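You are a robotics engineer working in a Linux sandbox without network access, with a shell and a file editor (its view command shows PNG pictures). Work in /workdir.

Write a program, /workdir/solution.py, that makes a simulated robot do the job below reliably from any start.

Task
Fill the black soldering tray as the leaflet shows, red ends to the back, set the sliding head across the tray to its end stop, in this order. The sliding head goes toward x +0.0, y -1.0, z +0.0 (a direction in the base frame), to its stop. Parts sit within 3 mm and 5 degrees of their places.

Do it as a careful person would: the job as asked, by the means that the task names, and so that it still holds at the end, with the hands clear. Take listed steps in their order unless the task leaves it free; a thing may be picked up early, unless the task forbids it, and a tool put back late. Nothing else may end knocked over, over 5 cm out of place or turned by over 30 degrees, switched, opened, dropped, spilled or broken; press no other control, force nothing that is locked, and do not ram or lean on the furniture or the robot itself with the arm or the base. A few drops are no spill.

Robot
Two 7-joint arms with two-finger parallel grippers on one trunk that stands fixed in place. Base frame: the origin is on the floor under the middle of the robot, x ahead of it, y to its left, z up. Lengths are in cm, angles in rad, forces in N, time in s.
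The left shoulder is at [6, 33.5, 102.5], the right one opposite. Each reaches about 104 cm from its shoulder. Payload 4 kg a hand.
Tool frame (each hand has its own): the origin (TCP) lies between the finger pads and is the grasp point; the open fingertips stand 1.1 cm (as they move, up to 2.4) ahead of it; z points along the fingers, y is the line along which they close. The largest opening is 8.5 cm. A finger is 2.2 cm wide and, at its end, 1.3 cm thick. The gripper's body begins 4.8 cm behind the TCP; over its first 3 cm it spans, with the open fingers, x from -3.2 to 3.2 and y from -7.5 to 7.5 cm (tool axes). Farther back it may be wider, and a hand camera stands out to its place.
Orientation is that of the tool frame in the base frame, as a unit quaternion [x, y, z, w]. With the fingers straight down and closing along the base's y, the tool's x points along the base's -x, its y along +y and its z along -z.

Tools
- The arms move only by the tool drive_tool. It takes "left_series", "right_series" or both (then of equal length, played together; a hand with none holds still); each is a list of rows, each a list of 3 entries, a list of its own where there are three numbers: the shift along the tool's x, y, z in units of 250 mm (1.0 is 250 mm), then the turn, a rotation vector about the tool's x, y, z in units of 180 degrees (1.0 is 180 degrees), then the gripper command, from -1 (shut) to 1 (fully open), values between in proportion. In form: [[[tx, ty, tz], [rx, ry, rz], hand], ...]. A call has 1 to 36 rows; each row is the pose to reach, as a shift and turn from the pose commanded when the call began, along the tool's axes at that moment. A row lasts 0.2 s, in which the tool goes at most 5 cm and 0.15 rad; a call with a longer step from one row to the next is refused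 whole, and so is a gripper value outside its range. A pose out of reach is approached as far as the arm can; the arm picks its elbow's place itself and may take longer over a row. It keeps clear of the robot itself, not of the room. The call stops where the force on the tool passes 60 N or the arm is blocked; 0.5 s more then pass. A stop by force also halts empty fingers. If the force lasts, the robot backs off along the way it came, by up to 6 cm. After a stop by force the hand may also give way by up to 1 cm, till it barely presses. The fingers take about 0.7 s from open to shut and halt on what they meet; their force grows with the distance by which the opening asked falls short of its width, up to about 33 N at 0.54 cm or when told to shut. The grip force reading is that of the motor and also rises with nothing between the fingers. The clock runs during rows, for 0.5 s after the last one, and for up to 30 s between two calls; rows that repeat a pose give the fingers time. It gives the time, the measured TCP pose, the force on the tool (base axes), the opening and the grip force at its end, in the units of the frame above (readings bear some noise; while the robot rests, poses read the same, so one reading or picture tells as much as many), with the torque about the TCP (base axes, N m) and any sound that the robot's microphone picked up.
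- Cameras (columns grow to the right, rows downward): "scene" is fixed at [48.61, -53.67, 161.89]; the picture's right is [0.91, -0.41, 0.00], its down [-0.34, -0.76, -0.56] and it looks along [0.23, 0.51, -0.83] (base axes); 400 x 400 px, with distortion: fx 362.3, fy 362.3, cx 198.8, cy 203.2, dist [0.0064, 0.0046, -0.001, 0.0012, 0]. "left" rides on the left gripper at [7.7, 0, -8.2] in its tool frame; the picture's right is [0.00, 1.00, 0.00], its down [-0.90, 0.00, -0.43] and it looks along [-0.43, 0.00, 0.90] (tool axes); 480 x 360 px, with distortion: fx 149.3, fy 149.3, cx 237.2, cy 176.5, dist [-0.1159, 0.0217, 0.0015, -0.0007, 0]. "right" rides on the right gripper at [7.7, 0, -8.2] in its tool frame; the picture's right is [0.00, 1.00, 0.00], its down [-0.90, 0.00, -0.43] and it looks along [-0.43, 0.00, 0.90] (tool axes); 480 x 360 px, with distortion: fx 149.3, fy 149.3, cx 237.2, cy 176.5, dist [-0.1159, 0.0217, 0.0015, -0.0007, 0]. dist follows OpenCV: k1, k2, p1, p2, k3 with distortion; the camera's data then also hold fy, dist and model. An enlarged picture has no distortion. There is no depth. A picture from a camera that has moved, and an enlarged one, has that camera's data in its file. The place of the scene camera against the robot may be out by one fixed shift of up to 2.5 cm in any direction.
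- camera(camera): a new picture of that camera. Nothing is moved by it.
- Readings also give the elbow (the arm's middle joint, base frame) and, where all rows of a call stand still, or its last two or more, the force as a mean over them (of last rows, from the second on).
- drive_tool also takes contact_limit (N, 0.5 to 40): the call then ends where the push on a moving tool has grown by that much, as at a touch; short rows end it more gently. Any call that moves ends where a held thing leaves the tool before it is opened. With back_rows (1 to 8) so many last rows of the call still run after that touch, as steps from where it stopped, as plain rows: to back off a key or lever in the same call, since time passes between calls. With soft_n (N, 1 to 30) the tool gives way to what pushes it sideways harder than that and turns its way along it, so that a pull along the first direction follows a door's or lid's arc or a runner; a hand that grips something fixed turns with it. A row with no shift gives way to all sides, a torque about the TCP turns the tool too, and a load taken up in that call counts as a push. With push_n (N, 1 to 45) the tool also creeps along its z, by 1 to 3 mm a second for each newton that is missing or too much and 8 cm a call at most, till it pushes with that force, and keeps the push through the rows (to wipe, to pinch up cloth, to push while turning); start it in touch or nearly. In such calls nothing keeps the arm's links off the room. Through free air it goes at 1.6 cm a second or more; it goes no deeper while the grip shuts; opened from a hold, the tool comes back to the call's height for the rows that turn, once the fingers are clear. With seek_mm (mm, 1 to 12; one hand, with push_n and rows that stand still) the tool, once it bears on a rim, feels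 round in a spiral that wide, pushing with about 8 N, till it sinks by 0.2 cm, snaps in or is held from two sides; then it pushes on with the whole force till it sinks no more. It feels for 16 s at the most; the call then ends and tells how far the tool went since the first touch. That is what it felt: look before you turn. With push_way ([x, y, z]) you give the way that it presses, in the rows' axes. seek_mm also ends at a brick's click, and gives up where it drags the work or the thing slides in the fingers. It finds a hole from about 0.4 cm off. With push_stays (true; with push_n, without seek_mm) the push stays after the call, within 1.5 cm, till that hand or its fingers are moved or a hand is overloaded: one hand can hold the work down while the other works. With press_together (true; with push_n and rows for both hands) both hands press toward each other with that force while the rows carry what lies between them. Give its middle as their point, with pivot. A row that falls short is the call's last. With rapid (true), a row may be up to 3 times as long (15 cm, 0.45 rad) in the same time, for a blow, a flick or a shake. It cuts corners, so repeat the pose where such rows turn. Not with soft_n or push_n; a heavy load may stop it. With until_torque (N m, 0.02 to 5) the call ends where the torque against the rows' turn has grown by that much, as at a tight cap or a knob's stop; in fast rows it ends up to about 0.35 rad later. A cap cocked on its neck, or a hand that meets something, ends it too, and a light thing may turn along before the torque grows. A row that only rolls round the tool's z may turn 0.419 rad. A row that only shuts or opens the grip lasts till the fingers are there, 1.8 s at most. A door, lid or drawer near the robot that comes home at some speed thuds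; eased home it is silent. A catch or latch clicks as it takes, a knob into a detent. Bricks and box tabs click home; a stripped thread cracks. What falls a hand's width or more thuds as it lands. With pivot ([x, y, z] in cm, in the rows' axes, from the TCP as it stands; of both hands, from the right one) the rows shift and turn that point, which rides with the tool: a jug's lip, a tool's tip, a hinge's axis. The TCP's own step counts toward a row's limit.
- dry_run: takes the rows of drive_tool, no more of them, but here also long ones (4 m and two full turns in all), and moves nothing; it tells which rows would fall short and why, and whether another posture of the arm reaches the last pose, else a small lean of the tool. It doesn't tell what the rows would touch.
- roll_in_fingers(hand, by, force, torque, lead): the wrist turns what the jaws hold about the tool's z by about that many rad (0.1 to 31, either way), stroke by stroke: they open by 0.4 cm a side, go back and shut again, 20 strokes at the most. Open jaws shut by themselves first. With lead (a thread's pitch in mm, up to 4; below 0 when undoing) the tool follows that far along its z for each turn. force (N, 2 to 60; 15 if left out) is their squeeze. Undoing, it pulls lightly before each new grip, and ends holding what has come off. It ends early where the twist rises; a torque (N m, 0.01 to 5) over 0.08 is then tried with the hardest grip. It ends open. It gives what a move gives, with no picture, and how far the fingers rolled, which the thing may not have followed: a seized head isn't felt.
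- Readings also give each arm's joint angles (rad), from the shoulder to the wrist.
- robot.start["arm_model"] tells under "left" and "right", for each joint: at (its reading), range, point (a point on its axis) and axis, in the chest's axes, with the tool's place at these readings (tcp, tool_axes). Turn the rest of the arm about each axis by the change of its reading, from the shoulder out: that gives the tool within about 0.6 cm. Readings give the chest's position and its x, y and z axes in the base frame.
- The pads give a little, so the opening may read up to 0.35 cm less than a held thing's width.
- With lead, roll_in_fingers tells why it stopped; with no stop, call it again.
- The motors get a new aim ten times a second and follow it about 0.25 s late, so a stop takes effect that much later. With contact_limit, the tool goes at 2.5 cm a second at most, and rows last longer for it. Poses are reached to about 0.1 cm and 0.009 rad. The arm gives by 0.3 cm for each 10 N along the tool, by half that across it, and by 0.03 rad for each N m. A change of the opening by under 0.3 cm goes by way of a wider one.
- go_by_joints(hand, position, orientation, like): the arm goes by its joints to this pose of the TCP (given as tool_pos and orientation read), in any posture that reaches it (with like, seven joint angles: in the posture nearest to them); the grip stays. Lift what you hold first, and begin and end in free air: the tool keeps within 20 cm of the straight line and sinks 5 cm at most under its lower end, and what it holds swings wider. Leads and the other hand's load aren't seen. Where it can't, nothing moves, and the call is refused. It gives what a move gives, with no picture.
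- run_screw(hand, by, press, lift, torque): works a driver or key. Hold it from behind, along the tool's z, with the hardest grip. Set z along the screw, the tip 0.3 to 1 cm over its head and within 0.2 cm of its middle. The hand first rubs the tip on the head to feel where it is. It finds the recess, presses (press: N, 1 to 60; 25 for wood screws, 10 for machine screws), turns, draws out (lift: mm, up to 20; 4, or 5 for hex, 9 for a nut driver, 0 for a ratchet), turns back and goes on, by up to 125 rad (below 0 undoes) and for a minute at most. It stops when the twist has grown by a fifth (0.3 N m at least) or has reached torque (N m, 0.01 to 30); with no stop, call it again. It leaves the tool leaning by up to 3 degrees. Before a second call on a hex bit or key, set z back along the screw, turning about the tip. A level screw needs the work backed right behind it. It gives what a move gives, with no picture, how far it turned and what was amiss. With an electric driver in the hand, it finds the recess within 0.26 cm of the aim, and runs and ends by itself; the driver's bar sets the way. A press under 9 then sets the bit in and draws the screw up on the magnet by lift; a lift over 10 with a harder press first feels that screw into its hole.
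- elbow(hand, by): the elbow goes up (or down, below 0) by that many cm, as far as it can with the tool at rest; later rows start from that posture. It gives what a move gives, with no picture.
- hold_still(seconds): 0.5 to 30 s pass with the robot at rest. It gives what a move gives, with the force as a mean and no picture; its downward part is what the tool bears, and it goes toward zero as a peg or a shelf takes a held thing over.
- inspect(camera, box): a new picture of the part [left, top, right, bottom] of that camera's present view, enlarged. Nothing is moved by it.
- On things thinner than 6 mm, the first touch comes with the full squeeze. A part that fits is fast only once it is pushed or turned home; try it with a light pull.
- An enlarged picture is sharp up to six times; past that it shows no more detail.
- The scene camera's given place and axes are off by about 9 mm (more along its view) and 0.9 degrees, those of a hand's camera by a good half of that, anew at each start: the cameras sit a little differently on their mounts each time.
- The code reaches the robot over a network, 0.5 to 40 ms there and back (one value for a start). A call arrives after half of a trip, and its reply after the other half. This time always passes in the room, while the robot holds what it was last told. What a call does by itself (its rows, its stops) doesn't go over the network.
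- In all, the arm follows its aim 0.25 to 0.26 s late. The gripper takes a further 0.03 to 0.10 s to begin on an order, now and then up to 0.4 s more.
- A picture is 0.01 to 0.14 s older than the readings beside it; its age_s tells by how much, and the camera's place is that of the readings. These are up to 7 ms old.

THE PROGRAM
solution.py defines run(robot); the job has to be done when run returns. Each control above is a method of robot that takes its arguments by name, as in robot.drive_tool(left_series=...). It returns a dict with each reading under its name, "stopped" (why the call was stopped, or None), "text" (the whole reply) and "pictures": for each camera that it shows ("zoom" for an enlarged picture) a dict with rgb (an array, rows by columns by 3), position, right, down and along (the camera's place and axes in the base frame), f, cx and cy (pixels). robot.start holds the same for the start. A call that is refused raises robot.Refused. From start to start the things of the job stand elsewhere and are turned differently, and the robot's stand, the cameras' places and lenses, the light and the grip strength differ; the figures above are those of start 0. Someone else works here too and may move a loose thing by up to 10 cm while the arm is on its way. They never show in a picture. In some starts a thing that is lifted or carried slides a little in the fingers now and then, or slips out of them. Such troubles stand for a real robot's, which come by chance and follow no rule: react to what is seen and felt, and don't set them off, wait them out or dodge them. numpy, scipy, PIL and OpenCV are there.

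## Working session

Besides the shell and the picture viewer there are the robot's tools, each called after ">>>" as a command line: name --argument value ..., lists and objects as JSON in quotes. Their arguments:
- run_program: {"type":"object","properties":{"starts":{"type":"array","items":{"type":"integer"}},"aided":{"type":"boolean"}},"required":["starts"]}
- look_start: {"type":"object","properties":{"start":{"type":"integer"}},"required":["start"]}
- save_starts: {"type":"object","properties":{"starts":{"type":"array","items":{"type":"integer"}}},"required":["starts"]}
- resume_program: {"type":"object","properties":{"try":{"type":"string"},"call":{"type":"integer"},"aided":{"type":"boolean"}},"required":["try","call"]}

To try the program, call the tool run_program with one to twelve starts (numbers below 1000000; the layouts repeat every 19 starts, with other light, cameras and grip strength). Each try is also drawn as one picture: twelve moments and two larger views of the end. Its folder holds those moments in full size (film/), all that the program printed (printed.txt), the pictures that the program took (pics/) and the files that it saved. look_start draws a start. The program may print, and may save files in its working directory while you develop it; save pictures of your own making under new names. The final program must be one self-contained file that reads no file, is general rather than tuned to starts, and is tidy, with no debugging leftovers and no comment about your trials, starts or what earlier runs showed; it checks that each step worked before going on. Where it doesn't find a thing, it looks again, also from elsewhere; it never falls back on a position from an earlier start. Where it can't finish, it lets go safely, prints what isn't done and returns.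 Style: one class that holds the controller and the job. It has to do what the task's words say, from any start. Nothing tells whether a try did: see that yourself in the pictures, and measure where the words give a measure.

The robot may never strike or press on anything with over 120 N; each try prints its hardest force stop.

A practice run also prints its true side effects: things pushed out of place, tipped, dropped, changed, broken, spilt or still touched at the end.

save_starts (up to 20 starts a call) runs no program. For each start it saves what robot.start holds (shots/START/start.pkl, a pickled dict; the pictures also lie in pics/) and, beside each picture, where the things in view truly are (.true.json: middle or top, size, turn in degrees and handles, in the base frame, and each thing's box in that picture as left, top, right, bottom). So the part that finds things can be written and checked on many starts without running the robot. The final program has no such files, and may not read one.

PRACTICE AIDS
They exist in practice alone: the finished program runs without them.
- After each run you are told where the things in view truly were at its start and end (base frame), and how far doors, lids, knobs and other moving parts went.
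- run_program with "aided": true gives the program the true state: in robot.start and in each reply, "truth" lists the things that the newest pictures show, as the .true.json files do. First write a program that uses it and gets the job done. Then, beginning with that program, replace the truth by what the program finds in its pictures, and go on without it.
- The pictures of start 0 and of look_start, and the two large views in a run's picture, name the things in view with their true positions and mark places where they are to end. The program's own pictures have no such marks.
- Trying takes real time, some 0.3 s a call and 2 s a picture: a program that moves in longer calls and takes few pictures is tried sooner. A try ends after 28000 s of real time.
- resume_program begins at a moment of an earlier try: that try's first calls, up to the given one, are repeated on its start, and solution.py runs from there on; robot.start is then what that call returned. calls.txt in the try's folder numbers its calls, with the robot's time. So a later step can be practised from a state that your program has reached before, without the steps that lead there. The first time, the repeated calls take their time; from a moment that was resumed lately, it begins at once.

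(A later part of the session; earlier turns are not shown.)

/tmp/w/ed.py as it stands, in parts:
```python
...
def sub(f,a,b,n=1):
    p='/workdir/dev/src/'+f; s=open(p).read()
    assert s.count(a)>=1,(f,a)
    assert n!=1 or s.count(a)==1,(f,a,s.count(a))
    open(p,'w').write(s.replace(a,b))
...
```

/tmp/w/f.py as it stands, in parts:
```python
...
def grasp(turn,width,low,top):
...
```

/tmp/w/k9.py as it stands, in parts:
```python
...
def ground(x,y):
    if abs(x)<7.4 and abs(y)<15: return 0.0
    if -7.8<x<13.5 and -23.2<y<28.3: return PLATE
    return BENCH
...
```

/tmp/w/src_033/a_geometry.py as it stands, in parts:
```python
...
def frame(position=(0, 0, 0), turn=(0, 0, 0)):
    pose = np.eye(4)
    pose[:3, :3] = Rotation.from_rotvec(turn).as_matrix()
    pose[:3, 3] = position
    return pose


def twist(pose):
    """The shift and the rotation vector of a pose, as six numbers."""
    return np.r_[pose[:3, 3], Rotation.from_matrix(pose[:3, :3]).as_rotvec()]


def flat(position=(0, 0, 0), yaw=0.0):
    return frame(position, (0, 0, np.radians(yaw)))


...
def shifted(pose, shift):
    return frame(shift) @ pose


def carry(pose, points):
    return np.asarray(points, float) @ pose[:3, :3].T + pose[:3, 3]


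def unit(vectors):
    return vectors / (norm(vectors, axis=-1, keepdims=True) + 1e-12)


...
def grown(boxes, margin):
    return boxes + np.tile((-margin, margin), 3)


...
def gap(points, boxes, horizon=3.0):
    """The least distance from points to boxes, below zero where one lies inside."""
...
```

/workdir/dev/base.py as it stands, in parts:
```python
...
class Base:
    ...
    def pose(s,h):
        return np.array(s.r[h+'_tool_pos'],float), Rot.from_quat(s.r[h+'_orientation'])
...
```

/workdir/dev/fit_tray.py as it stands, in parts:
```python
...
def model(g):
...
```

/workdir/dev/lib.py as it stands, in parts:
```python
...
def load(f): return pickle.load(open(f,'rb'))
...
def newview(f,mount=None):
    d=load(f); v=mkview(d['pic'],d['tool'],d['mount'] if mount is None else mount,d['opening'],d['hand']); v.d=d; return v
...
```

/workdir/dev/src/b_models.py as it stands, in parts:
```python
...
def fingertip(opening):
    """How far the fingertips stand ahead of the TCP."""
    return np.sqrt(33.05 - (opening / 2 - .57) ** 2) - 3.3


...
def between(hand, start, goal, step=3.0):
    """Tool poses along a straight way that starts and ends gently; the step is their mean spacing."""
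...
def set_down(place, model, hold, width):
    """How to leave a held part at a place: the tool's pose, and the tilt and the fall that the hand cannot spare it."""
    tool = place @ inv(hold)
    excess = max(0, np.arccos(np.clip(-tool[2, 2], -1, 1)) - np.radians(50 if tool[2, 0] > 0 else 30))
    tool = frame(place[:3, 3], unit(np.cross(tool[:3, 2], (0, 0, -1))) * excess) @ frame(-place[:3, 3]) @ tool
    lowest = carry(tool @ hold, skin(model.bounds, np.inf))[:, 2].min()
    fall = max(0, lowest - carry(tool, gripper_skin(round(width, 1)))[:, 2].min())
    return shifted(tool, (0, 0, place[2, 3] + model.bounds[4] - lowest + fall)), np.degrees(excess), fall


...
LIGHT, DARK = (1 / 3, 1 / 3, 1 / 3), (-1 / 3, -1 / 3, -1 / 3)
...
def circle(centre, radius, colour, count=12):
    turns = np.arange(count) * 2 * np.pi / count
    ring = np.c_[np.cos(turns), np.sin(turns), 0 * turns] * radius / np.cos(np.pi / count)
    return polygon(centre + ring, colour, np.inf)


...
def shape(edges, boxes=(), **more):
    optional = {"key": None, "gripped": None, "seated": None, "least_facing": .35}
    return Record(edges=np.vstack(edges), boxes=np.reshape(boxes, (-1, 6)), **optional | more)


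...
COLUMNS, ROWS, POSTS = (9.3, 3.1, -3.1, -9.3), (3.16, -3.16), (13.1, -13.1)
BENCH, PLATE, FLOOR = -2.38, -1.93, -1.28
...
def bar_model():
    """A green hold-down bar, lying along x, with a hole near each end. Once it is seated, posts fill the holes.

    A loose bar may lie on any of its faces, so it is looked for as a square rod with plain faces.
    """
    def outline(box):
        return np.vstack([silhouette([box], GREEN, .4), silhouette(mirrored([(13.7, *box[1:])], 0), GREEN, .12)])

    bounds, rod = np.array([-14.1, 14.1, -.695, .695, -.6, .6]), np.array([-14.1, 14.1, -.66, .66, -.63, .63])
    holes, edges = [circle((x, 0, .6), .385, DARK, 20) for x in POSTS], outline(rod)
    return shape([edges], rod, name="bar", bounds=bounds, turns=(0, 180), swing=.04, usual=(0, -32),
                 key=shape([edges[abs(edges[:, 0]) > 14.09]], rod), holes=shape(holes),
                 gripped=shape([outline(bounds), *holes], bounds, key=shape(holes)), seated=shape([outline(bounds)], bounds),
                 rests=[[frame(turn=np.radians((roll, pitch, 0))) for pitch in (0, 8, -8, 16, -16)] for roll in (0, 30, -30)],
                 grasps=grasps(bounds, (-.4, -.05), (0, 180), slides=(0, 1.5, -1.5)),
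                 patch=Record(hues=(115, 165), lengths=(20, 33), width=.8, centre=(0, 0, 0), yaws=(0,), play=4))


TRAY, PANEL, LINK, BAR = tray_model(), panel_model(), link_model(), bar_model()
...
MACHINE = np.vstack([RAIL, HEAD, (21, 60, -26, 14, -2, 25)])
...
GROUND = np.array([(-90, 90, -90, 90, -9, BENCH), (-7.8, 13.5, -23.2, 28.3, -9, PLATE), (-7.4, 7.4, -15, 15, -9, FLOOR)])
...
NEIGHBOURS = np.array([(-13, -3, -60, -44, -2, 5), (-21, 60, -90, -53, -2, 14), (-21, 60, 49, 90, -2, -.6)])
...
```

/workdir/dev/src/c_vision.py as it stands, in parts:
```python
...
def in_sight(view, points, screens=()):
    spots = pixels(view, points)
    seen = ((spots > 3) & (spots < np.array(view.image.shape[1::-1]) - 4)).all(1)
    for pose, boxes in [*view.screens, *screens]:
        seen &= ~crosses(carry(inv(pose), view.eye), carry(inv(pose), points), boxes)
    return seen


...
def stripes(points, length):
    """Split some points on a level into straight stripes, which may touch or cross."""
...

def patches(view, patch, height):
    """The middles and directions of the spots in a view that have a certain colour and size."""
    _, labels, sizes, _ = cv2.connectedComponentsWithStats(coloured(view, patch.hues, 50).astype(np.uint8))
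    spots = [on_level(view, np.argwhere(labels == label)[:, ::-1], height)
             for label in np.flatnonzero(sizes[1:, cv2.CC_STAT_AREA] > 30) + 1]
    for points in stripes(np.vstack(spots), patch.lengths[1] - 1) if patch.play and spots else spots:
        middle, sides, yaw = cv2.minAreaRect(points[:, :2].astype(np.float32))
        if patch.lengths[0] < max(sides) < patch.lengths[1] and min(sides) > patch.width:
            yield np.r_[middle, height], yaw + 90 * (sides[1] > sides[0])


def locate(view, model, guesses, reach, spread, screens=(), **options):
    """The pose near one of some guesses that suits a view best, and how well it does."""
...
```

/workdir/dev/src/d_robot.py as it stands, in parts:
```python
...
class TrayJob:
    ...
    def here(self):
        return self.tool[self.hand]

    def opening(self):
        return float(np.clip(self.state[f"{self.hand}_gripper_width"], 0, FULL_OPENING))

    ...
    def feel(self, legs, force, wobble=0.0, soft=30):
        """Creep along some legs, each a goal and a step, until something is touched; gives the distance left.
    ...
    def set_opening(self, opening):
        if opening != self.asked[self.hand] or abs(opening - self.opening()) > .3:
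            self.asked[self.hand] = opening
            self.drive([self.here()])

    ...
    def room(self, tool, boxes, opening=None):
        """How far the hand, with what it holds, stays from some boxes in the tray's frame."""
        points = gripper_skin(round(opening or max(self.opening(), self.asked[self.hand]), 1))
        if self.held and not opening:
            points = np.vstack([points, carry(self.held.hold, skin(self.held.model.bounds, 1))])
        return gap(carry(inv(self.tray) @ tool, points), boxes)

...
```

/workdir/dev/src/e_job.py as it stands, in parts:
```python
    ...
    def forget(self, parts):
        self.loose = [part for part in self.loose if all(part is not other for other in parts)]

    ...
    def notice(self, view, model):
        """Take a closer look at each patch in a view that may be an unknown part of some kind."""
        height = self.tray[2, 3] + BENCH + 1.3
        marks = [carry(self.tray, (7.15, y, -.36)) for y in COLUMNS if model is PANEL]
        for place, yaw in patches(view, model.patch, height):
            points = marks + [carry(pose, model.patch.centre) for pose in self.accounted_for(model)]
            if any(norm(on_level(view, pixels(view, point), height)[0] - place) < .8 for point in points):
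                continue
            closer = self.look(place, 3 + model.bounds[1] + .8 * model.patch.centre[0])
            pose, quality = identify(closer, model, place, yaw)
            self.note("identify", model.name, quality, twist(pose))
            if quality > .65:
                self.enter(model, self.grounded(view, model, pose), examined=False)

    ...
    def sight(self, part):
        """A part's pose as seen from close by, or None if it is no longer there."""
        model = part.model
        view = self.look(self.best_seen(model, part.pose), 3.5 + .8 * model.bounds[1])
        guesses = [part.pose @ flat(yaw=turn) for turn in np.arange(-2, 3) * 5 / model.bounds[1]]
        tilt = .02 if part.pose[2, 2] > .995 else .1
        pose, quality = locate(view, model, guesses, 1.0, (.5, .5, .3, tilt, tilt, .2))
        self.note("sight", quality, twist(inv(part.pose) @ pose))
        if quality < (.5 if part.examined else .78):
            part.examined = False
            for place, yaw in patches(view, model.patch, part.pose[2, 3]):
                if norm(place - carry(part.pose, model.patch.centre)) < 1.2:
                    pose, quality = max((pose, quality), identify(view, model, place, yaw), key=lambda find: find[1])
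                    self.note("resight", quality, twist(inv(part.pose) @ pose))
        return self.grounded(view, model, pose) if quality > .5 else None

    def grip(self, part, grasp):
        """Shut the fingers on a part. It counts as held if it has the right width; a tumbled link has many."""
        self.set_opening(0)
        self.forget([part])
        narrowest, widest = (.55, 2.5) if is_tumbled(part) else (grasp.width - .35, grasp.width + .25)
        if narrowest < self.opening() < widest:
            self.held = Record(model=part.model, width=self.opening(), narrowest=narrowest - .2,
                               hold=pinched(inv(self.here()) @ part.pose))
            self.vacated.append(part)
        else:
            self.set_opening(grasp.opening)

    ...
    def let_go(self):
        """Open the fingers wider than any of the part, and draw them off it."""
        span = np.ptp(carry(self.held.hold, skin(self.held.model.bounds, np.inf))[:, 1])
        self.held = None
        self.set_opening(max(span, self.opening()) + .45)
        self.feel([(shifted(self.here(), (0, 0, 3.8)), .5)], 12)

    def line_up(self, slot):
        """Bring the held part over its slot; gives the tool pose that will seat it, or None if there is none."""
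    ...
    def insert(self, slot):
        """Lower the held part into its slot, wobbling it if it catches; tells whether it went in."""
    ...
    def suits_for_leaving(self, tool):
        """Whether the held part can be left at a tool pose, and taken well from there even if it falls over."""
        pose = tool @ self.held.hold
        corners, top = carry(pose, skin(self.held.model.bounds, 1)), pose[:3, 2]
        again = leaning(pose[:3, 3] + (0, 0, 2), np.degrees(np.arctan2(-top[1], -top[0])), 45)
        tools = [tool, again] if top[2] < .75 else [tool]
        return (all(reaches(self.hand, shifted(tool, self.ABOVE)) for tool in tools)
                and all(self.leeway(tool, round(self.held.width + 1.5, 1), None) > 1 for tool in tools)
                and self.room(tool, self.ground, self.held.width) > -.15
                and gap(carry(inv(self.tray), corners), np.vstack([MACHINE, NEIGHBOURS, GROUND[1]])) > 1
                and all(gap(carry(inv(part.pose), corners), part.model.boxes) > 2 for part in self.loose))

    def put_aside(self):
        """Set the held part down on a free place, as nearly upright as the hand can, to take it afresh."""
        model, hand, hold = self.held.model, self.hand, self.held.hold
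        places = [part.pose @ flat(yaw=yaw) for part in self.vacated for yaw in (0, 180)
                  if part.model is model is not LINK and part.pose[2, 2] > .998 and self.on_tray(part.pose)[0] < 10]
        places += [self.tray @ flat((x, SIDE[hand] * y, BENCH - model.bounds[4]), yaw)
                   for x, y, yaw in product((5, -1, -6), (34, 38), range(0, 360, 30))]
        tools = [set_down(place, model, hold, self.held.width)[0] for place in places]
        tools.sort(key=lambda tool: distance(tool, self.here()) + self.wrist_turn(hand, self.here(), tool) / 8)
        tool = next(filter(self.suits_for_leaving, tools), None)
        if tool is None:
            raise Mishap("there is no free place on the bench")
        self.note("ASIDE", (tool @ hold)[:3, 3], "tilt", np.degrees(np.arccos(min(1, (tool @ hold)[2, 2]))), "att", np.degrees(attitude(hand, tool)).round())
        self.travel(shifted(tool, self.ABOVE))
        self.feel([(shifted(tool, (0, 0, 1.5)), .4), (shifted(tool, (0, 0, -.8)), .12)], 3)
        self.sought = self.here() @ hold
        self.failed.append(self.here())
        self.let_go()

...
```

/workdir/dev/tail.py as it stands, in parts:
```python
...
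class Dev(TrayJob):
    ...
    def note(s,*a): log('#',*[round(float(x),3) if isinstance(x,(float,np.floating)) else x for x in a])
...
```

```bash
cd /workdir/dev/src; cp -r . /tmp/w/src_034; cat > /tmp/w/e50.py <<'EOF'
import sys; sys.path.insert(0,'/tmp/w')
from ed import *
sub('b_models.py', ", rod), holes=shape(holes),", ", rod),")
sub('a_geometry.py', '''    tool = place @ inv(hold)
    excess = max(0, np.arccos(np.clip(-tool[2, 2], -1, 1)) - np.radians(50 if tool[2, 0] > 0 else 30))
    tool = frame(place[:3, 3], unit(np.cross(tool[:3, 2], (0, 0, -1))) * excess) @ frame(-place[:3, 3]) @ tool
''', '''    tool = place @ inv(hold)
    fingers = tool[:3, 2] - place[:3, 0] * (place[:3, 0] @ tool[:3, 2]) * (model is BAR)
    most = 50 if tool[2, 0] > -.35 else 30
    excess = max(0, np.arccos(np.clip(-unit(fingers)[2], -1, 1)) - np.radians(most))
    tool = frame(place[:3, 3], unit(np.cross(fingers, (0, 0, -1))) * excess) @ frame(-place[:3, 3]) @ tool
''')
sub('c_vision.py', 'def patches(view, patch, height):', 'def patches(view, patch, height, screens=()):')
sub('c_vision.py', '''    for points in stripes(np.vstack(spots), patch.lengths[1] - 1) if patch.play and spots else spots:
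''', '''    if patch.play and spots:
        points = np.vstack(spots)
        spots = stripes(points[in_sight(view, points, screens)], patch.lengths[1] - 1)
    for points in spots:
''')
sub('e_job.py', '''        for place, yaw in patches(view, model.patch, height):
            points''', '''        seated = [(self.tray @ slot.pose, grown(BAR.boxes, .4)) for slot in self.slots if slot.filled and slot.model is BAR]
        for place, yaw in patches(view, model.patch, height, seated):
            points''')
sub('e_job.py', "model.patch.centre)) < 1.2:", "model.patch.centre)) < 1.2 + model.patch.play:")
sub('e_job.py', '''    def grip(self, part, grasp):
        """Shut the fingers on a part. It counts as held if it has the right width; a tumbled link has many."""
        self.set_opening(0)
        self.forget([part])
''', '''    def grip_edge(self, bar, grasp):
        """Take a bar that lies on its side by its upper edge, so that it can be tipped over on the bench."""
        self.set_opening(grasp.opening)
        tips = carry(inv(bar.pose) @ self.here(), [(x, 0, fingertip(grasp.width)) for x in (1.1, -1.1)])
        self.feel([(shifted(self.here(), bar.pose[:3, 2] * (.3 - tips[:, 2].min())), .2)], 12)
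        self.set_opening(0)
        bar.pose = bar.pose @ frame(turn=(np.pi / 2 * (self.opening() < BAR.narrow), 0, 0))

    def grip(self, part, grasp):
        """Shut the fingers on a part. It counts as held if it has the right width; a tumbled link has many."""
        self.set_opening(0)
        self.forget([part])
        if part.model is BAR and 1 < self.opening() < BAR.narrow:
            self.grip_edge(part, grasp)
''')
sub('b_models.py', 'swing=.04, usual=(0, -32),', 'swing=.04, usual=(0, -32), narrow=1.3,')
sub('e_job.py', '''        self.feel([(shifted(self.here(), (0, 0, 3.8)), .5)], 12)

    def line_up''', '''        back = -self.here()[:3, 2] if abs(self.here()[2, 1]) > .5 else np.array([0, 0, 1])
        self.feel([(shifted(self.here(), 3.8 * back), .5)], 12)

    def line_up''')
sub('e_job.py', '''                and self.room(tool, self.ground, self.held.width) > -.15
                and gap(carry(inv(self.tray), corners), np.vstack([MACHINE, NEIGHBOURS, GROUND[1]])) > 1
''', '''                and self.room(tool, self.ground, self.held.width) > -.15 and self.room(tool, NEIGHBOURS) > 1
                and gap(carry(inv(self.tray), corners), np.vstack([MACHINE, NEIGHBOURS, raised])) > 1
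''')
sub('e_job.py', '''        tools = [tool, again] if top[2] < .75 else [tool]
''', '''        tools = [tool, again] if top[2] < .75 else [tool]
        raised = GROUND[1] if self.held.model is PANEL else self.ground[1:]
''')
sub('e_job.py', 'product((5, -1, -6), (34, 38), range(0, 360, 30))', 'product((5, -1, -6), (34, 38, 41), range(0, 360, 30))')
EOF
python3 /tmp/w/e50.py; cd /workdir; dev/build.sh t_bars.py
cat > /tmp/w/b2.py <<'EOF'
exec(open('/workdir/dev/lib.py').read())
# sight of bars with the rod model
def one(f):
    d=load(f)
    if d['who']!='sight' or not all(d['filled'][:12]) and '034' not in f: return
    v=newview(f); v.screens.append((d['tray'],MACHINE))
    H=d['tray'][2,3]+BENCH+.6
    if d['truth']:
        t=min([t for t in d['truth'] if 'bar' in t['name']],key=lambda t:norm(np.array(t['centre'])-d['point']))
        if t['tilt']>3 and t['tilt']<177: return
        P0=flat(t['centre'],t['yaw'])
    else: return
    out=[]
    for sh in ((0,0,0),(.4,.4,.2),(-.5,-.3,-.2)):
        P=shifted(P0,sh)
        g=[P@flat(yaw=turn) for turn in np.arange(-2,3)*5/14.1]
        Q,q=locate(v,BAR,g,1.0,(.5,.5,.3,.02,.02,.2))
        e=twist(inv(P0)@Q); out.append(f'q={q:.2f} {e[:3].round(2)} {np.degrees(e[3:]).round(1)}')
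    return f[14:]+' '+' | '.join(out)
from multiprocessing import Pool
for o in Pool(2).imap(one,sorted(glob.glob('/workdir/runs/03[24]*/v*.pkl'))):
    if o: print(o,flush=True)
EOF
python3 /tmp/w/b2.py | sed 's/  */ /g'
```

```text
1511 solution.py
032_start38/v086.pkl q=1.00 [0.34 0.14 0.3 ] [ 0.1 -0.2 -0.5] | q=1.00 [0.36 0.14 0.36] [ 0. -0.3 -0.5] | q=1.00 [0.32 0.14 0.23] [ 0.1 -0.1 -0.5]
032_start38/v089.pkl q=1.00 [-0.36 0.17 0.27] [-0. -0.2 0. ] | q=1.00 [-0.39 0.17 0.34] [-0. -0.1 0. ] | q=1.00 [-0.34 0.17 0.21] [-0. -0.3 0. ]
032_start38/v092.pkl q=1.00 [-0.23 0.02 0.34] [-0.1 -0.2 -0.3] | q=1.00 [-0.25 0.02 0.39] [-0.1 -0.2 -0.2] | q=1.00 [-0.2 0.02 0.28] [-0. -0.3 -0.2]
032_start40/v082.pkl q=1.00 [-0.22 0.02 0.2 ] [-0. -0.5 0.1] | q=1.00 [-0.25 0.02 0.27] [-0. -0.4 0.1] | q=1.00 [-0.19 0.02 0.13] [-0. -0.5 0.1]
032_start40/v085.pkl q=0.98 [0.17 0.05 0.2 ] [ 0. -0.5 -0.2] | q=0.98 [0.22 0.05 0.27] [-0.1 -0.6 -0.2] | q=1.00 [0.17 0.05 0.13] [-0.1 -0.3 -0.2]
032_start45/v102.pkl q=1.00 [ 0.15 -0. 0.12] [-0. -0.5 -0.1] | q=1.00 [0.17 0. 0.19] [ 0. -0.6 -0.1] | q=1.00 [ 0.12 -0. 0.04] [-0. -0.4 -0.1]
032_start45/v105.pkl q=0.99 [0.31 0.02 0.27] [ 0. -0.5 0.4] | q=0.98 [0.35 0.02 0.38] [ 0. -0.7 0.4] | q=0.99 [0.27 0.02 0.17] [ 0. -0.4 0.4]
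032_start45/v108.pkl q=1.00 [-0.29 0.04 0.43] [ 0.1 -0.3 0.2] | q=1.00 [-0.31 0.04 0.48] [ 0.1 -0.3 0.2] | q=1.00 [-0.27 0.04 0.37] [ 0.1 -0.4 0.2]
032_start45/v109.pkl q=1.00 [-0.21 0.01 0.44] [ 0. -0.6 0.1] | q=1.00 [-0.23 0.01 0.5 ] [ 0. -0.5 0.2] | q=1.00 [-0.18 0.01 0.37] [ 0. -0.6 0.1]
032_start49/v083.pkl q=0.99 [ 0.3 -0.08 0.25] [ 0. -0.6 -0.5] | q=1.00 [ 0.32 -0.08 0.33] [-0. -0.8 -0.5] | q=0.99 [ 0.26 -0.07 0.16] [ 0. -0.5 -0.5]
032_start49/v086.pkl q=1.00 [ 0.34 -0.02 0.24] [ 0. -0.4 -0.2] | q=1.00 [ 0.33 -0.03 0.27] [-0.4 -0.6 -0.2] | q=1.00 [ 0.23 -0.02 0.03] [-0.9 -0.5 -0.2]
032_start50/v091.pkl q=1.00 [-0.4 0.19 0.55] [-0.1 -0.5 -0.1] | q=1.00 [-0.43 0.19 0.61] [-0.1 -0.4 -0.1] | q=1.00 [-0.36 0.2 0.46] [-0.1 -0.5 -0.1]
032_start50/v094.pkl q=0.99 [ 0.15 -0. -0.36] [-1.4 0.4 -0.2] | q=0.99 [ 0.09 0.01 -0.25] [-1.7 0.4 -0.2] | q=0.99 [ 0.21 -0.01 -0.47] [-1.1 0.3 -0.2]
032_start53/v097.pkl q=1.00 [-0.35 -0.03 0.36] [-0.1 -0.2 -0.1] | q=1.00 [-0.39 -0.03 0.41] [-0.1 -0.2 -0.1] | q=1.00 [-0.32 -0.04 0.3 ] [-0.1 -0.3 -0.1]
032_start53/v100.pkl q=1.00 [-0.36 -0.02 0.49] [-0.1 -0.5 -0.2] | q=1.00 [-0.39 -0.02 0.55] [-0. -0.4 -0.2] | q=1.00 [-0.33 -0.03 0.42] [-0.1 -0.6 -0.2]
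032_start53/v103.pkl q=1.00 [-0.14 0.02 0.34] [-0.1 -0. -0.5] | q=1.00 [-0.16 0.02 0.39] [-0. 0.1 -0.5] | q=1.00 [-0.12 0.02 0.27] [-0.1 -0.1 -0.5]
032_start54/v034.pkl q=0.00 [0. 0. 0.] [ 0. 0. -0.7] | q=0.00 [0.41 0.39 0.2 ] [ 0. 0. -0.7] | q=0.00 [-0.51 -0.29 -0.2 ] [ 0. 0. -0.7]
032_start54/v089.pkl q=1.00 [-0.36 0.08 0.3 ] [-0. -0.2 -0.1] | q=1.00 [-0.39 0.08 0.36] [-0. -0.2 -0.1] | q=1.00 [-0.34 0.09 0.24] [-0. -0.3 -0.1]
032_start54/v092.pkl q=1.00 [-0.28 -0.01 0.27] [-0. -0.4 -0.5] | q=1.00 [-0.31 -0.01 0.32] [-0. -0.3 -0.5] | q=0.99 [-0.26 -0.01 0.22] [-0.1 -0.4 -0.5]
032_start55/v127.pkl q=0.98 [ 0.34 -0.12 0.33] [-0.1 -0.5 -0.4] | q=0.98 [ 0.36 -0.12 0.39] [-0.1 -0.6 -0.4] | q=0.98 [ 0.32 -0.12 0.27] [-0.2 -0.4 -0.4]
032_start55/v130.pkl q=1.00 [-0.17 -0.02 0.21] [-0. -0.3 0.1] | q=1.00 [-0.19 -0.02 0.26] [-0. -0.3 0.1] | q=1.00 [-0.15 -0.02 0.14] [ 0. -0.4 0.1]
034_start0/v015.pkl q=1.00 [0.09 0.1 0.32] [-1.1 -0.6 -0.2] | q=1.00 [0.19 0.09 0.44] [-0.8 -0.5 -0.2] | q=1.00 [-0.01 0.11 0.2 ] [-1.4 -0.5 -0.2]
034_start0/v018.pkl q=1.00 [-0.18 -0.14 0.45] [-0.1 -0.7 -0.1] | q=1.00 [-0.22 -0.14 0.53] [-0. -0.7 -0.1] | q=1.00 [-0.14 -0.14 0.38] [-0.1 -0.7 -0.1]
034_start0/v027.pkl q=0.87 [-0.25 -0.17 0.45] [-1.3 -0.5 0. ] | q=0.88 [-0.31 -0.17 0.57] [-1.1 -0.3 0. ] | q=0.88 [-0.2 -0.16 0.32] [-1.5 -0.6 0. ]
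034_start0/v047.pkl q=1.00 [-0.24 -0.11 0.54] [-0. -0.5 0.5] | q=1.00 [-0.27 -0.11 0.6 ] [-0. -0.4 0.6] | q=1.00 [-0.2 -0.11 0.46] [-0. -0.5 0.5]
034_start0/v068.pkl q=0.98 [-0.41 0.07 0.39] [ 0. -0.5 0.3] | q=0.98 [-0.44 0.07 0.46] [ 0. -0.4 0.3] | q=0.98 [-0.37 0.07 0.31] [ 0. -0.5 0.3]
034_start0/v143.pkl q=0.99 [ 0.73 -0.1 0.69] [ 0.1 0. -0.1] | q=0.99 [ 0.75 -0.1 0.74] [ 0.1 -0.1 -0.1] | q=0.99 [ 0.71 -0.1 0.62] [ 0.1 0.2 -0.1]
034_start0/v164.pkl q=0.98 [0.68 0.01 0.72] [ 0. 0.2 -0.1] | q=0.99 [0.71 0.01 0.78] [ 0. 0.1 -0.1] | q=0.97 [0.65 0.01 0.64] [ 0. 0.3 -0.1]
034_start0/v165.pkl q=0.96 [ 0.61 -0.05 0.69] [ 0. 0. -0.1] | q=0.96 [ 0.63 -0.05 0.77] [ 0. -0.1 -0.1] | q=0.95 [ 0.57 -0.05 0.6 ] [-0. 0.1 -0.1]
034_start1/v015.pkl q=1.00 [-0.09 -0.18 0.03] [ 0.1 -0.3 -0.4] | q=1.00 [-0.12 -0.14 0.1 ] [-0.1 -0.2 -0.5] | q=1.00 [-0.07 -0.21 -0.03] [ 0.3 -0.4 -0.4]
034_start1/v018.pkl q=0.96 [ 0.13 -0.05 0.12] [-0. -0.5 -0.3] | q=0.98 [ 0.15 -0.05 0.2 ] [-0. -0.5 -0.4] | q=0.97 [ 0.08 -0.05 0.06] [-0.1 -0.4 -0.3]
034_start1/v019.pkl q=1.00 [-0.17 -0.04 0.13] [ 0. -0.8 -0.3] | q=1.00 [-0.2 -0.04 0.2 ] [ 0. -0.7 -0.3] | q=1.00 [-0.14 -0.04 0.06] [ 0. -0.8 -0.3]
034_start1/v026.pkl q=0.99 [ 0.19 -0.09 0.08] [-0.1 -0.5 -0.3] | q=1.00 [ 0.21 -0.08 0.14] [ 0.1 -0.6 -0.3] | q=0.99 [ 0.16 -0.09 0.01] [ 0. -0.4 -0.4]
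034_start3/v016.pkl q=1.00 [-0.27 0.05 0.43] [ 0.2 -0.4 0.4] | q=1.00 [-0.29 0.05 0.49] [ 0.2 -0.3 0.4] | q=1.00 [-0.22 0.05 0.35] [ 0.2 -0.4 0.4]
034_start3/v020.pkl q=0.86 [-0.46 0.05 0.49] [ 0.1 -0. -0.1] | q=0.89 [-0.51 0.05 0.6 ] [ 0. 0.1 -0.1] | q=0.87 [-0.42 0.06 0.4 ] [ 0.1 -0.2 -0.1]
034_start3/v060.pkl q=1.00 [-0.28 0.05 0.38] [-0.2 -0.7 -0.3] | q=1.00 [-0.32 0.05 0.46] [-0.2 -0.7 -0.4] | q=1.00 [-0.25 0.05 0.32] [-0.2 -0.7 -0.3]
034_start3/v137.pkl q=1.00 [0.35 0.1 0.4 ] [-0. -0.1 0.4] | q=1.00 [0.38 0.1 0.47] [-0. -0.2 0.4] | q=1.00 [0.33 0.1 0.33] [-0. 0. 0.3]
034_start3/v156.pkl q=1.00 [0.18 0. 0.25] [-0. -0.5 -0.1] | q=1.00 [0.21 0. 0.33] [-0. -0.6 -0.1] | q=1.00 [0.16 0. 0.17] [-0. -0.3 -0.1]
034_start6/v015.pkl q=1.00 [-0.28 0.1 0.37] [-0. -0.5 0.2] | q=1.00 [-0.32 0.1 0.45] [-0. -0.5 0.2] | q=1.00 [-0.24 0.1 0.29] [-0. -0.6 0.2]
034_start6/v034.pkl q=1.00 [0.21 0.08 0.26] [ 0. -0.5 0.1] | q=1.00 [0.22 0.08 0.32] [ 0. -0.6 0.1] | q=1.00 [0.18 0.08 0.19] [ 0. -0.3 0.1]Traceback (most recent call last):
  File "/tmp/w/e50.py", line 4, in <module>
    sub('a_geometry.py', '''    tool = place @ inv(hold)
    ~~~^^^^^^^^^^^^^^^^^^^^^^^^^^^^^^^^^^^^^^^^^^^^^^^^^
        excess = max(0, np.arccos(np.clip(-tool[2, 2], -1, 1)) - np.radians(50 if tool[2, 0] > 0 else 30))
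        ^^^^^^^^^^^^^^^^^^^^^^^^^^^^^^^^^^^^^^^^^^^^^^^^^^^^^^^^^^^^^^^^^^^^^^^^^^^^^^^^^^^^^^^^^^^^^^^^^^
    ...<5 lines>...
        tool = frame(place[:3, 3], unit(np.cross(fingers, (0, 0, -1))) * excess) @ frame(-place[:3, 3]) @ tool
        ^^^^^^^^^^^^^^^^^^^^^^^^^^^^^^^^^^^^^^^^^^^^^^^^^^^^^^^^^^^^^^^^^^^^^^^^^^^^^^^^^^^^^^^^^^^^^^^^^^^^^^
    ''')
    ^^^^
  File "/tmp/w/ed.py", line 4, in sub
    assert s.count(a)>=1,(f,a)
           ^^^^^^^^^^^^^
AssertionError: ('a_geometry.py', '    tool = place @ inv(hold)\n    excess = max(0, np.arccos(np.clip(-tool[2, 2], -1, 1)) - np.radians(50 if tool[2, 0] > 0 else 30))\n    tool = frame(place[:3, 3], unit(np.cross(tool[:3, 2], (0, 0, -1))) * excess) @ frame(-place[:3, 3]) @ tool\n')
```

```bash
cd /workdir/dev/src; grep -n "def set_down" *.py; sed -i "s/^sub('b_models.py', \", rod), holes.*//; s/sub('a_geometry.py'/sub('b_models.py'/" /tmp/w/e50.py; cat >> /tmp/w/e50.py <<'EOF'
sub('e_job.py', '''        pose, quality = locate(view, model, guesses, 1.0, (.5, .5, .3, tilt, tilt, .2))
        self.note("sight", quality, twist(inv(part.pose) @ pose))
''', '''        for edges in model.close_ups or [model]:
            pose, quality = locate(view, edges, guesses, 1.0, (.5, .5, .3, tilt, tilt, .2))
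            self.note("sight", quality, twist(inv(part.pose) @ pose))
            if quality > .78:
                break
''')
sub('b_models.py', '"seated": None, "least_facing"', '"seated": None, "close_ups": None, "least_facing"')
between('b_models.py', '    bounds, rod = np.array', '                 rests=[[frame(turn=np.radians((roll', '''    bounds, rod, on_side = (np.array([-14.1, 14.1, -y, y, -z, z]) for y, z in ((.695, .6), (.66, .63), (.6, .695)))
    holes, edges = [circle((x, 0, .6), .385, DARK, 20) for x in POSTS], outline(rod)
    upright = shape([outline(bounds), *holes], bounds, key=shape(holes))
    return shape([edges], rod, name="bar", bounds=bounds, turns=(0, 180), swing=.04, usual=(0, -32), narrow=1.3,
                 key=shape([edges[abs(edges[:, 0]) > 14.09]], rod), gripped=upright, seated=shape([outline(bounds)], bounds),
                 close_ups=[upright, shape([outline(on_side)], on_side)],
''')
EOF
python3 /tmp/w/e50.py; cd /workdir; dev/build.sh t_bars.py
python3 - <<'EOF'
s=open('/tmp/w/b2.py').read()
s=s.replace("        Q,q=locate(v,BAR,g,1.0,(.5,.5,.3,.02,.02,.2))\n","        for i,E in enumerate(BAR.close_ups):\n            Q,q=locate(v,E,g,1.0,(.5,.5,.3,.02,.02,.2))\n            if q>.78: break\n").replace("f'q={q:.2f} {e[:3].round(2)} {np.degrees(e[3:]).round(1)}'","f'{i} q={q:.2f} {e[:3].round(2)}'").replace(",(-.5,-.3,-.2))",")").replace("f[14:]+' '","f[14:]+f' dz={d[\"tray\"][2,3]-76.38:.2f} '")
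open('/tmp/w/b2.py','w').write(s)
EOF
python3 /tmp/w/b2.py | sed 's/  */ /g'
```

```text
b_models.py:151:def set_down(place, model, hold, width):
1533 solution.py
032_start38/v086.pkl dz=-0.03 0 q=1.00 [-0.1 0.16 -0.24] | 0 q=1.00 [-0.08 0.16 -0.17]
032_start38/v089.pkl dz=-0.03 0 q=1.00 [ 0.02 0.19 -0.25] | 0 q=1.00 [-0. 0.19 -0.19]
032_start38/v092.pkl dz=-0.03 0 q=1.00 [ 0.18 0.02 -0.21] | 0 q=1.00 [ 0.16 0.02 -0.15]
032_start40/v082.pkl dz=-0.06 0 q=1.00 [ 0.16 0.02 -0.34] | 0 q=1.00 [ 0.14 0.02 -0.27]
032_start40/v085.pkl dz=-0.06 0 q=0.99 [-0.18 0.05 -0.29] | 0 q=1.00 [-0.17 0.05 -0.24]
032_start45/v102.pkl dz=0.01 0 q=1.00 [-0.27 -0.01 -0.42] | 0 q=1.00 [-0.24 -0.01 -0.33]
032_start45/v105.pkl dz=0.01 0 q=1.00 [-0.09 0.01 -0.21] | 0 q=1.00 [-0.07 0.01 -0.16]
032_start45/v108.pkl dz=0.01 0 q=1.00 [ 0.11 0.04 -0.14] | 0 q=1.00 [ 0.1 0.04 -0.09]
032_start45/v109.pkl dz=0.01 0 q=1.00 [ 0.16 0.02 -0.12] | 0 q=1.00 [ 0.13 0.02 -0.06]
032_start49/v083.pkl dz=-0.07 0 q=1.00 [-0.12 -0.06 -0.27] | 0 q=1.00 [-0.1 -0.06 -0.21]
032_start49/v086.pkl dz=-0.07 0 q=1.00 [-0.06 0. -0.29] | 0 q=1.00 [-0.04 -0. -0.22]
032_start50/v091.pkl dz=-0.12 0 q=0.98 [ 0. 0.2 -0.01] | 0 q=0.97 [-0.03 0.2 0.05]
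032_start50/v094.pkl dz=-0.12 0 q=0.97 [ 0.37 -0.04 -0.68] | 0 q=0.98 [ 0.33 -0.03 -0.59]
032_start53/v097.pkl dz=-0.11 0 q=1.00 [ 0.09 -0.05 -0.19] | 0 q=1.00 [ 0.06 -0.04 -0.14]
032_start53/v100.pkl dz=-0.11 0 q=1.00 [ 0.09 -0.04 -0.07] | 0 q=1.00 [ 0.07 -0.04 -0.03]
032_start53/v103.pkl dz=-0.11 0 q=1.00 [ 0.29 0. -0.21] | 0 q=1.00 [ 0.27 0. -0.16]
032_start54/v034.pkl dz=0.01 1 q=0.00 [0. 0. 0.] | 1 q=0.00 [0.41 0.39 0.2 ]
032_start54/v089.pkl dz=0.01 0 q=1.00 [ 0.06 0.09 -0.3 ] | 0 q=1.00 [ 0.03 0.09 -0.23]
032_start54/v092.pkl dz=0.01 0 q=1.00 [ 0.05 -0.02 -0.26] | 0 q=1.00 [ 0.03 -0.02 -0.19]
032_start55/v127.pkl dz=-0.01 0 q=1.00 [-0.05 -0.14 -0.2 ] | 0 q=1.00 [-0.03 -0.13 -0.13]
032_start55/v130.pkl dz=-0.01 0 q=1.00 [ 0.16 -0. -0.35] | 0 q=1.00 [ 0.14 -0.01 -0.28]
034_start0/v015.pkl dz=-0.07 0 q=1.00 [-0.32 0.13 -0.08] | 0 q=1.00 [-0.24 0.12 0.03]
034_start0/v018.pkl dz=-0.07 0 q=1.00 [ 0.24 -0.16 -0.08] | 0 q=1.00 [ 0.21 -0.15 -0.02]
034_start0/v027.pkl dz=-0.07 0 q=0.87 [ 0.11 -0.14 0.09] | 0 q=0.84 [ 0.05 -0.15 0.2 ]
034_start0/v047.pkl dz=-0.07 0 q=0.98 [ 0.18 -0.12 -0.03] | 0 q=0.98 [ 0.15 -0.11 0.03]
034_start0/v068.pkl dz=-0.07 0 q=0.97 [ 0. 0.08 -0.18] | 0 q=0.97 [-0.02 0.08 -0.11]
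034_start0/v143.pkl dz=-0.07 0 q=0.97 [ 0.25 -0.09 0.18] | 0 q=0.95 [ 0.28 -0.09 0.22]
034_start0/v164.pkl dz=-0.07 0 q=0.93 [0.25 0.03 0.22] | 0 q=0.93 [0.27 0.03 0.27]
034_start0/v165.pkl dz=-0.07 0 q=0.98 [ 0.21 -0.04 0.2 ] | 0 q=0.98 [ 0.23 -0.05 0.26]
034_start1/v015.pkl dz=-0.06 0 q=1.00 [ 0.12 -0.29 -0.21] | 0 q=1.00 [ 0.1 -0.26 -0.14]
034_start1/v018.pkl dz=-0.06 0 q=1.00 [-0.22 -0.05 -0.36] | 0 q=1.00 [-0.18 -0.05 -0.28]
034_start1/v019.pkl dz=-0.06 0 q=1.00 [ 0.18 -0.03 -0.37] | 0 q=1.00 [ 0.16 -0.03 -0.3 ]
034_start1/v026.pkl dz=-0.06 0 q=1.00 [-0.13 -0.1 -0.4 ] | 0 q=1.00 [-0.1 -0.1 -0.33]
034_start3/v016.pkl dz=0.09 0 q=1.00 [ 0.18 0.07 -0.14] | 0 q=1.00 [ 0.16 0.06 -0.09]
034_start3/v020.pkl dz=0.09 0 q=0.88 [-0.03 0.05 0.02] | 0 q=0.87 [-0.06 0.05 0.08]
034_start3/v060.pkl dz=0.09 0 q=1.00 [ 0.13 0.05 -0.13] | 0 q=1.00 [ 0.1 0.05 -0.07]
034_start3/v137.pkl dz=0.09 0 q=0.97 [-0.05 0.1 -0.11] | 0 q=0.97 [-0.02 0.1 -0.04]
034_start3/v156.pkl dz=0.09 0 q=1.00 [-0.24 -0.01 -0.26] | 0 q=1.00 [-0.22 -0.01 -0.2 ]
034_start6/v015.pkl dz=-0.08 0 q=1.00 [ 0.12 0.1 -0.14] | 0 q=1.00 [ 0.1 0.1 -0.09]
034_start6/v034.pkl dz=-0.08 0 q=1.00 [-0.21 0.08 -0.28] | 0 q=1.00 [-0.19 0.08 -0.22]
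```

>>> run_program --starts '[1,3,6]' --aided true

```text
start 1: the program ran to its end; ended at 888 s after 501 calls; force stops 0; side effects: st bar0 on the floor; picture: runs/035_start1/film.png
truly, at the start (base frame, cm): red-ended solar panel middle [57.5, 29.0, 75.5], turned 179.0 degrees; red-ended solar panel middle [57.5, 22.3, 75.5], turned -179.0 degrees; red-ended solar panel middle [57.4, 15.6, 75.5], turned 0.0 degrees; red-ended solar panel middle [57.3, 8.9, 75.5], turned 178.0 degrees; red-ended solar panel middle [57.3, 2.2, 75.5], turned -2.0 degrees; red-ended solar panel middle [57.2, -4.5, 75.5], turned 179.0 degrees; red-ended solar panel middle [57.1, -11.2, 75.5], turned 177.0 degrees; red-ended solar panel middle [57.0, -17.9, 75.5], turned -1.0 degrees; copper link middle [64.9, 31.8, 74.7], turned -13.0 degrees; copper link middle [68.4, 31.8, 74.7], turned -23.0 degrees; copper link middle [72.9, 33.5, 74.7], turned -14.0 degrees; copper link middle [88.3, 27.8, 74.7], turned -17.0 degrees; hold-down bar middle [72.2, -31.2, 74.6], turned -2.0 degrees; hold-down bar middle [70.7, -37.6, 74.6], turned -11.0 degrees; sliding head middle [76.1, 21.0, 85.6], slid to 0.0 (shut 0.0, open 41.0); long panel board middle [57.3, 5.6, 74.7], turned -91.0 degrees
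truly, at the end (base frame, cm): red-ended solar panel middle [57.4, 29.2, 75.5], turned -178.0 degrees; red-ended solar panel middle [61.4, 35.8, 74.1], turned -106.0 degrees; red-ended solar panel middle [57.4, 15.6, 75.5], turned 0.0 degrees; red-ended solar panel middle [57.3, 8.9, 75.5], turned 178.0 degrees; red-ended solar panel middle [57.3, 2.2, 75.5], turned -2.0 degrees; red-ended solar panel middle [57.2, -4.5, 75.5], turned 179.0 degrees; red-ended solar panel middle [57.1, -11.2, 75.5], turned 177.0 degrees; red-ended solar panel middle [57.0, -17.9, 75.5], turned -1.0 degrees; copper link middle [64.9, 31.8, 74.7], turned -13.0 degrees; copper link middle [68.4, 31.8, 74.7], turned -23.0 degrees; copper link middle [72.9, 33.5, 74.7], turned -14.0 degrees; copper link middle [88.3, 27.8, 74.7], turned -17.0 degrees; hold-down bar middle [8.1, 31.4, 0.6], turned 157.0 degrees; hold-down bar middle [73.7, -2.1, 76.8], turned -90.0 degrees; sliding head middle [76.1, 21.0, 85.6], slid to 0.0 (shut 0.0, open 41.0); red test lead middle [59.5, 47.8, 74.3]
truly, parts that move: sliding head slides from 0 (shut) to 410 (open) mm: 0 at the start, 0 to 0 on the way, 0 at the end
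stopped

start 3: the program ran to its end; ended at 538 s after 228 calls; force stops 0; side effects: none; picture: runs/035_start3/film.png
truly, at the start (base frame, cm): red-ended solar panel middle [54.2, 28.4, 75.5], turned -178.0 degrees; red-ended solar panel middle [54.4, 21.7, 75.5], turned -176.0 degrees; red-ended solar panel middle [54.7, 15.0, 75.5], turned 3.0 degrees; red-ended solar panel middle [54.9, 8.3, 75.5], turned -179.0 degrees; red-ended solar panel middle [55.2, 1.6, 75.5], turned 1.0 degrees; red-ended solar panel middle [55.4, -5.1, 75.5], turned -178.0 degrees; red-ended solar panel middle [55.6, -11.8, 75.5], turned -180.0 degrees; red-ended solar panel middle [55.9, -18.5, 75.5], turned 2.0 degrees; copper link middle [72.2, 36.9, 74.7], turned -15.0 degrees; copper link middle [63.2, 32.2, 74.7], turned -3.0 degrees; copper link middle [76.0, 31.1, 74.7], turned -32.0 degrees; copper link middle [81.2, 34.5, 74.7], turned -29.0 degrees; hold-down bar middle [74.5, -31.5, 74.6], turned -1.0 degrees; hold-down bar middle [70.3, -38.1, 74.6], turned -13.0 degrees; sliding head middle [76.1, 21.0, 85.6], slid to 0.0 (shut 0.0, open 41.0); long panel board middle [55.0, 5.0, 74.7], turned -88.0 degrees
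truly, at the end (base frame, cm): red-ended solar panel middle [54.2, 28.4, 75.5], turned -178.0 degrees; red-ended solar panel middle [54.4, 21.7, 75.5], turned -176.0 degrees; red-ended solar panel middle [54.7, 15.0, 75.5], turned 3.0 degrees; red-ended solar panel middle [54.9, 8.3, 75.5], turned -179.0 degrees; red-ended solar panel middle [55.2, 1.6, 75.5], turned 1.0 degrees; red-ended solar panel middle [55.4, -5.1, 75.5], turned -178.0 degrees; red-ended solar panel middle [55.6, -11.8, 75.5], turned -180.0 degrees; red-ended solar panel middle [52.7, -21.0, 75.2], turned -40.0 degrees; copper link middle [72.2, 36.9, 74.7], turned -15.0 degrees; copper link middle [63.2, 32.2, 74.7], turned -3.0 degrees; copper link middle [76.0, 31.1, 74.7], turned -32.0 degrees; copper link middle [81.2, 34.5, 74.7], turned -29.0 degrees; hold-down bar middle [67.4, -2.1, 76.8], turned -90.0 degrees; hold-down bar middle [73.7, -2.0, 76.8], turned 90.0 degrees; sliding head middle [76.1, 21.0, 85.6], slid to 0.0 (shut 0.0, open 41.0); long panel board middle [55.0, 5.0, 74.7], turned -88.0 degrees
truly, parts that move: sliding head slides from 0 (shut) to 410 (open) mm: 0 at the start, 0 to 0 on the way, 0 at the end
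Done: the tray is filled and the head stands at its stop.

start 6: the program ran to its end; ended at 633 s after 312 calls; force stops 0; side effects: none; picture: runs/035_start6/film.png
truly, at the start (base frame, cm): red-ended solar panel middle [55.1, 23.9, 75.5], turned 179.0 degrees; red-ended solar panel middle [55.0, 17.2, 75.5], turned -179.0 degrees; red-ended solar panel middle [54.9, 10.5, 75.5], turned 0.0 degrees; red-ended solar panel middle [54.8, 3.8, 75.5], turned 178.0 degrees; red-ended solar panel middle [54.7, -2.9, 75.5], turned -2.0 degrees; red-ended solar panel middle [54.6, -9.6, 75.5], turned 179.0 degrees; red-ended solar panel middle [54.5, -16.3, 75.5], turned 177.0 degrees; red-ended solar panel middle [54.5, -23.0, 75.5], turned -1.0 degrees; copper link middle [61.0, 28.5, 74.7], turned 9.0 degrees; copper link middle [67.6, 34.0, 74.7], turned 6.0 degrees; copper link middle [71.9, 36.0, 74.7], turned 1.0 degrees; hold-down bar middle [73.8, -29.8, 74.6], turned 1.0 degrees; hold-down bar middle [67.7, -39.2, 74.6], turned -3.0 degrees; sliding head middle [76.1, 21.0, 85.6], slid to 0.0 (shut 0.0, open 41.0); long panel board middle [54.8, 0.4, 74.7], turned -91.0 degrees; red test lead middle [59.5, 47.8, 74.3]
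truly, at the end (base frame, cm): red-ended solar panel middle [55.1, 23.9, 75.5], turned 179.0 degrees; red-ended solar panel middle [55.0, 17.2, 75.5], turned -179.0 degrees; red-ended solar panel middle [54.9, 10.5, 75.5], turned 0.0 degrees; red-ended solar panel middle [54.8, 3.8, 75.5], turned 178.0 degrees; red-ended solar panel middle [54.7, -2.9, 75.5], turned -2.0 degrees; red-ended solar panel middle [54.6, -9.6, 75.5], turned 179.0 degrees; red-ended solar panel middle [54.5, -16.3, 75.5], turned 177.0 degrees; red-ended solar panel middle [52.7, -21.6, 75.5], turned 13.0 degrees; copper link middle [61.0, 28.5, 74.7], turned 9.0 degrees; copper link middle [67.6, 34.0, 74.7], turned 6.0 degrees; hold-down bar middle [67.4, -2.1, 76.8], turned 90.0 degrees; hold-down bar middle [73.7, -2.0, 76.8], turned -90.0 degrees; sliding head middle [76.1, 21.0, 85.6], slid to 0.0 (shut 0.0, open 41.0); long panel board middle [54.8, 0.4, 74.7], turned -91.0 degrees; red test lead middle [59.5, 47.8, 74.3]; leaflet middle [100.5, 10.4, 87.3], turned -72.0 degrees
truly, parts that move: sliding head slides from 0 (shut) to 410 (open) mm: 0 at the start, 0 to 0 on the way, 0 at the end
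Done: the tray is filled and the head stands at its stop.
```

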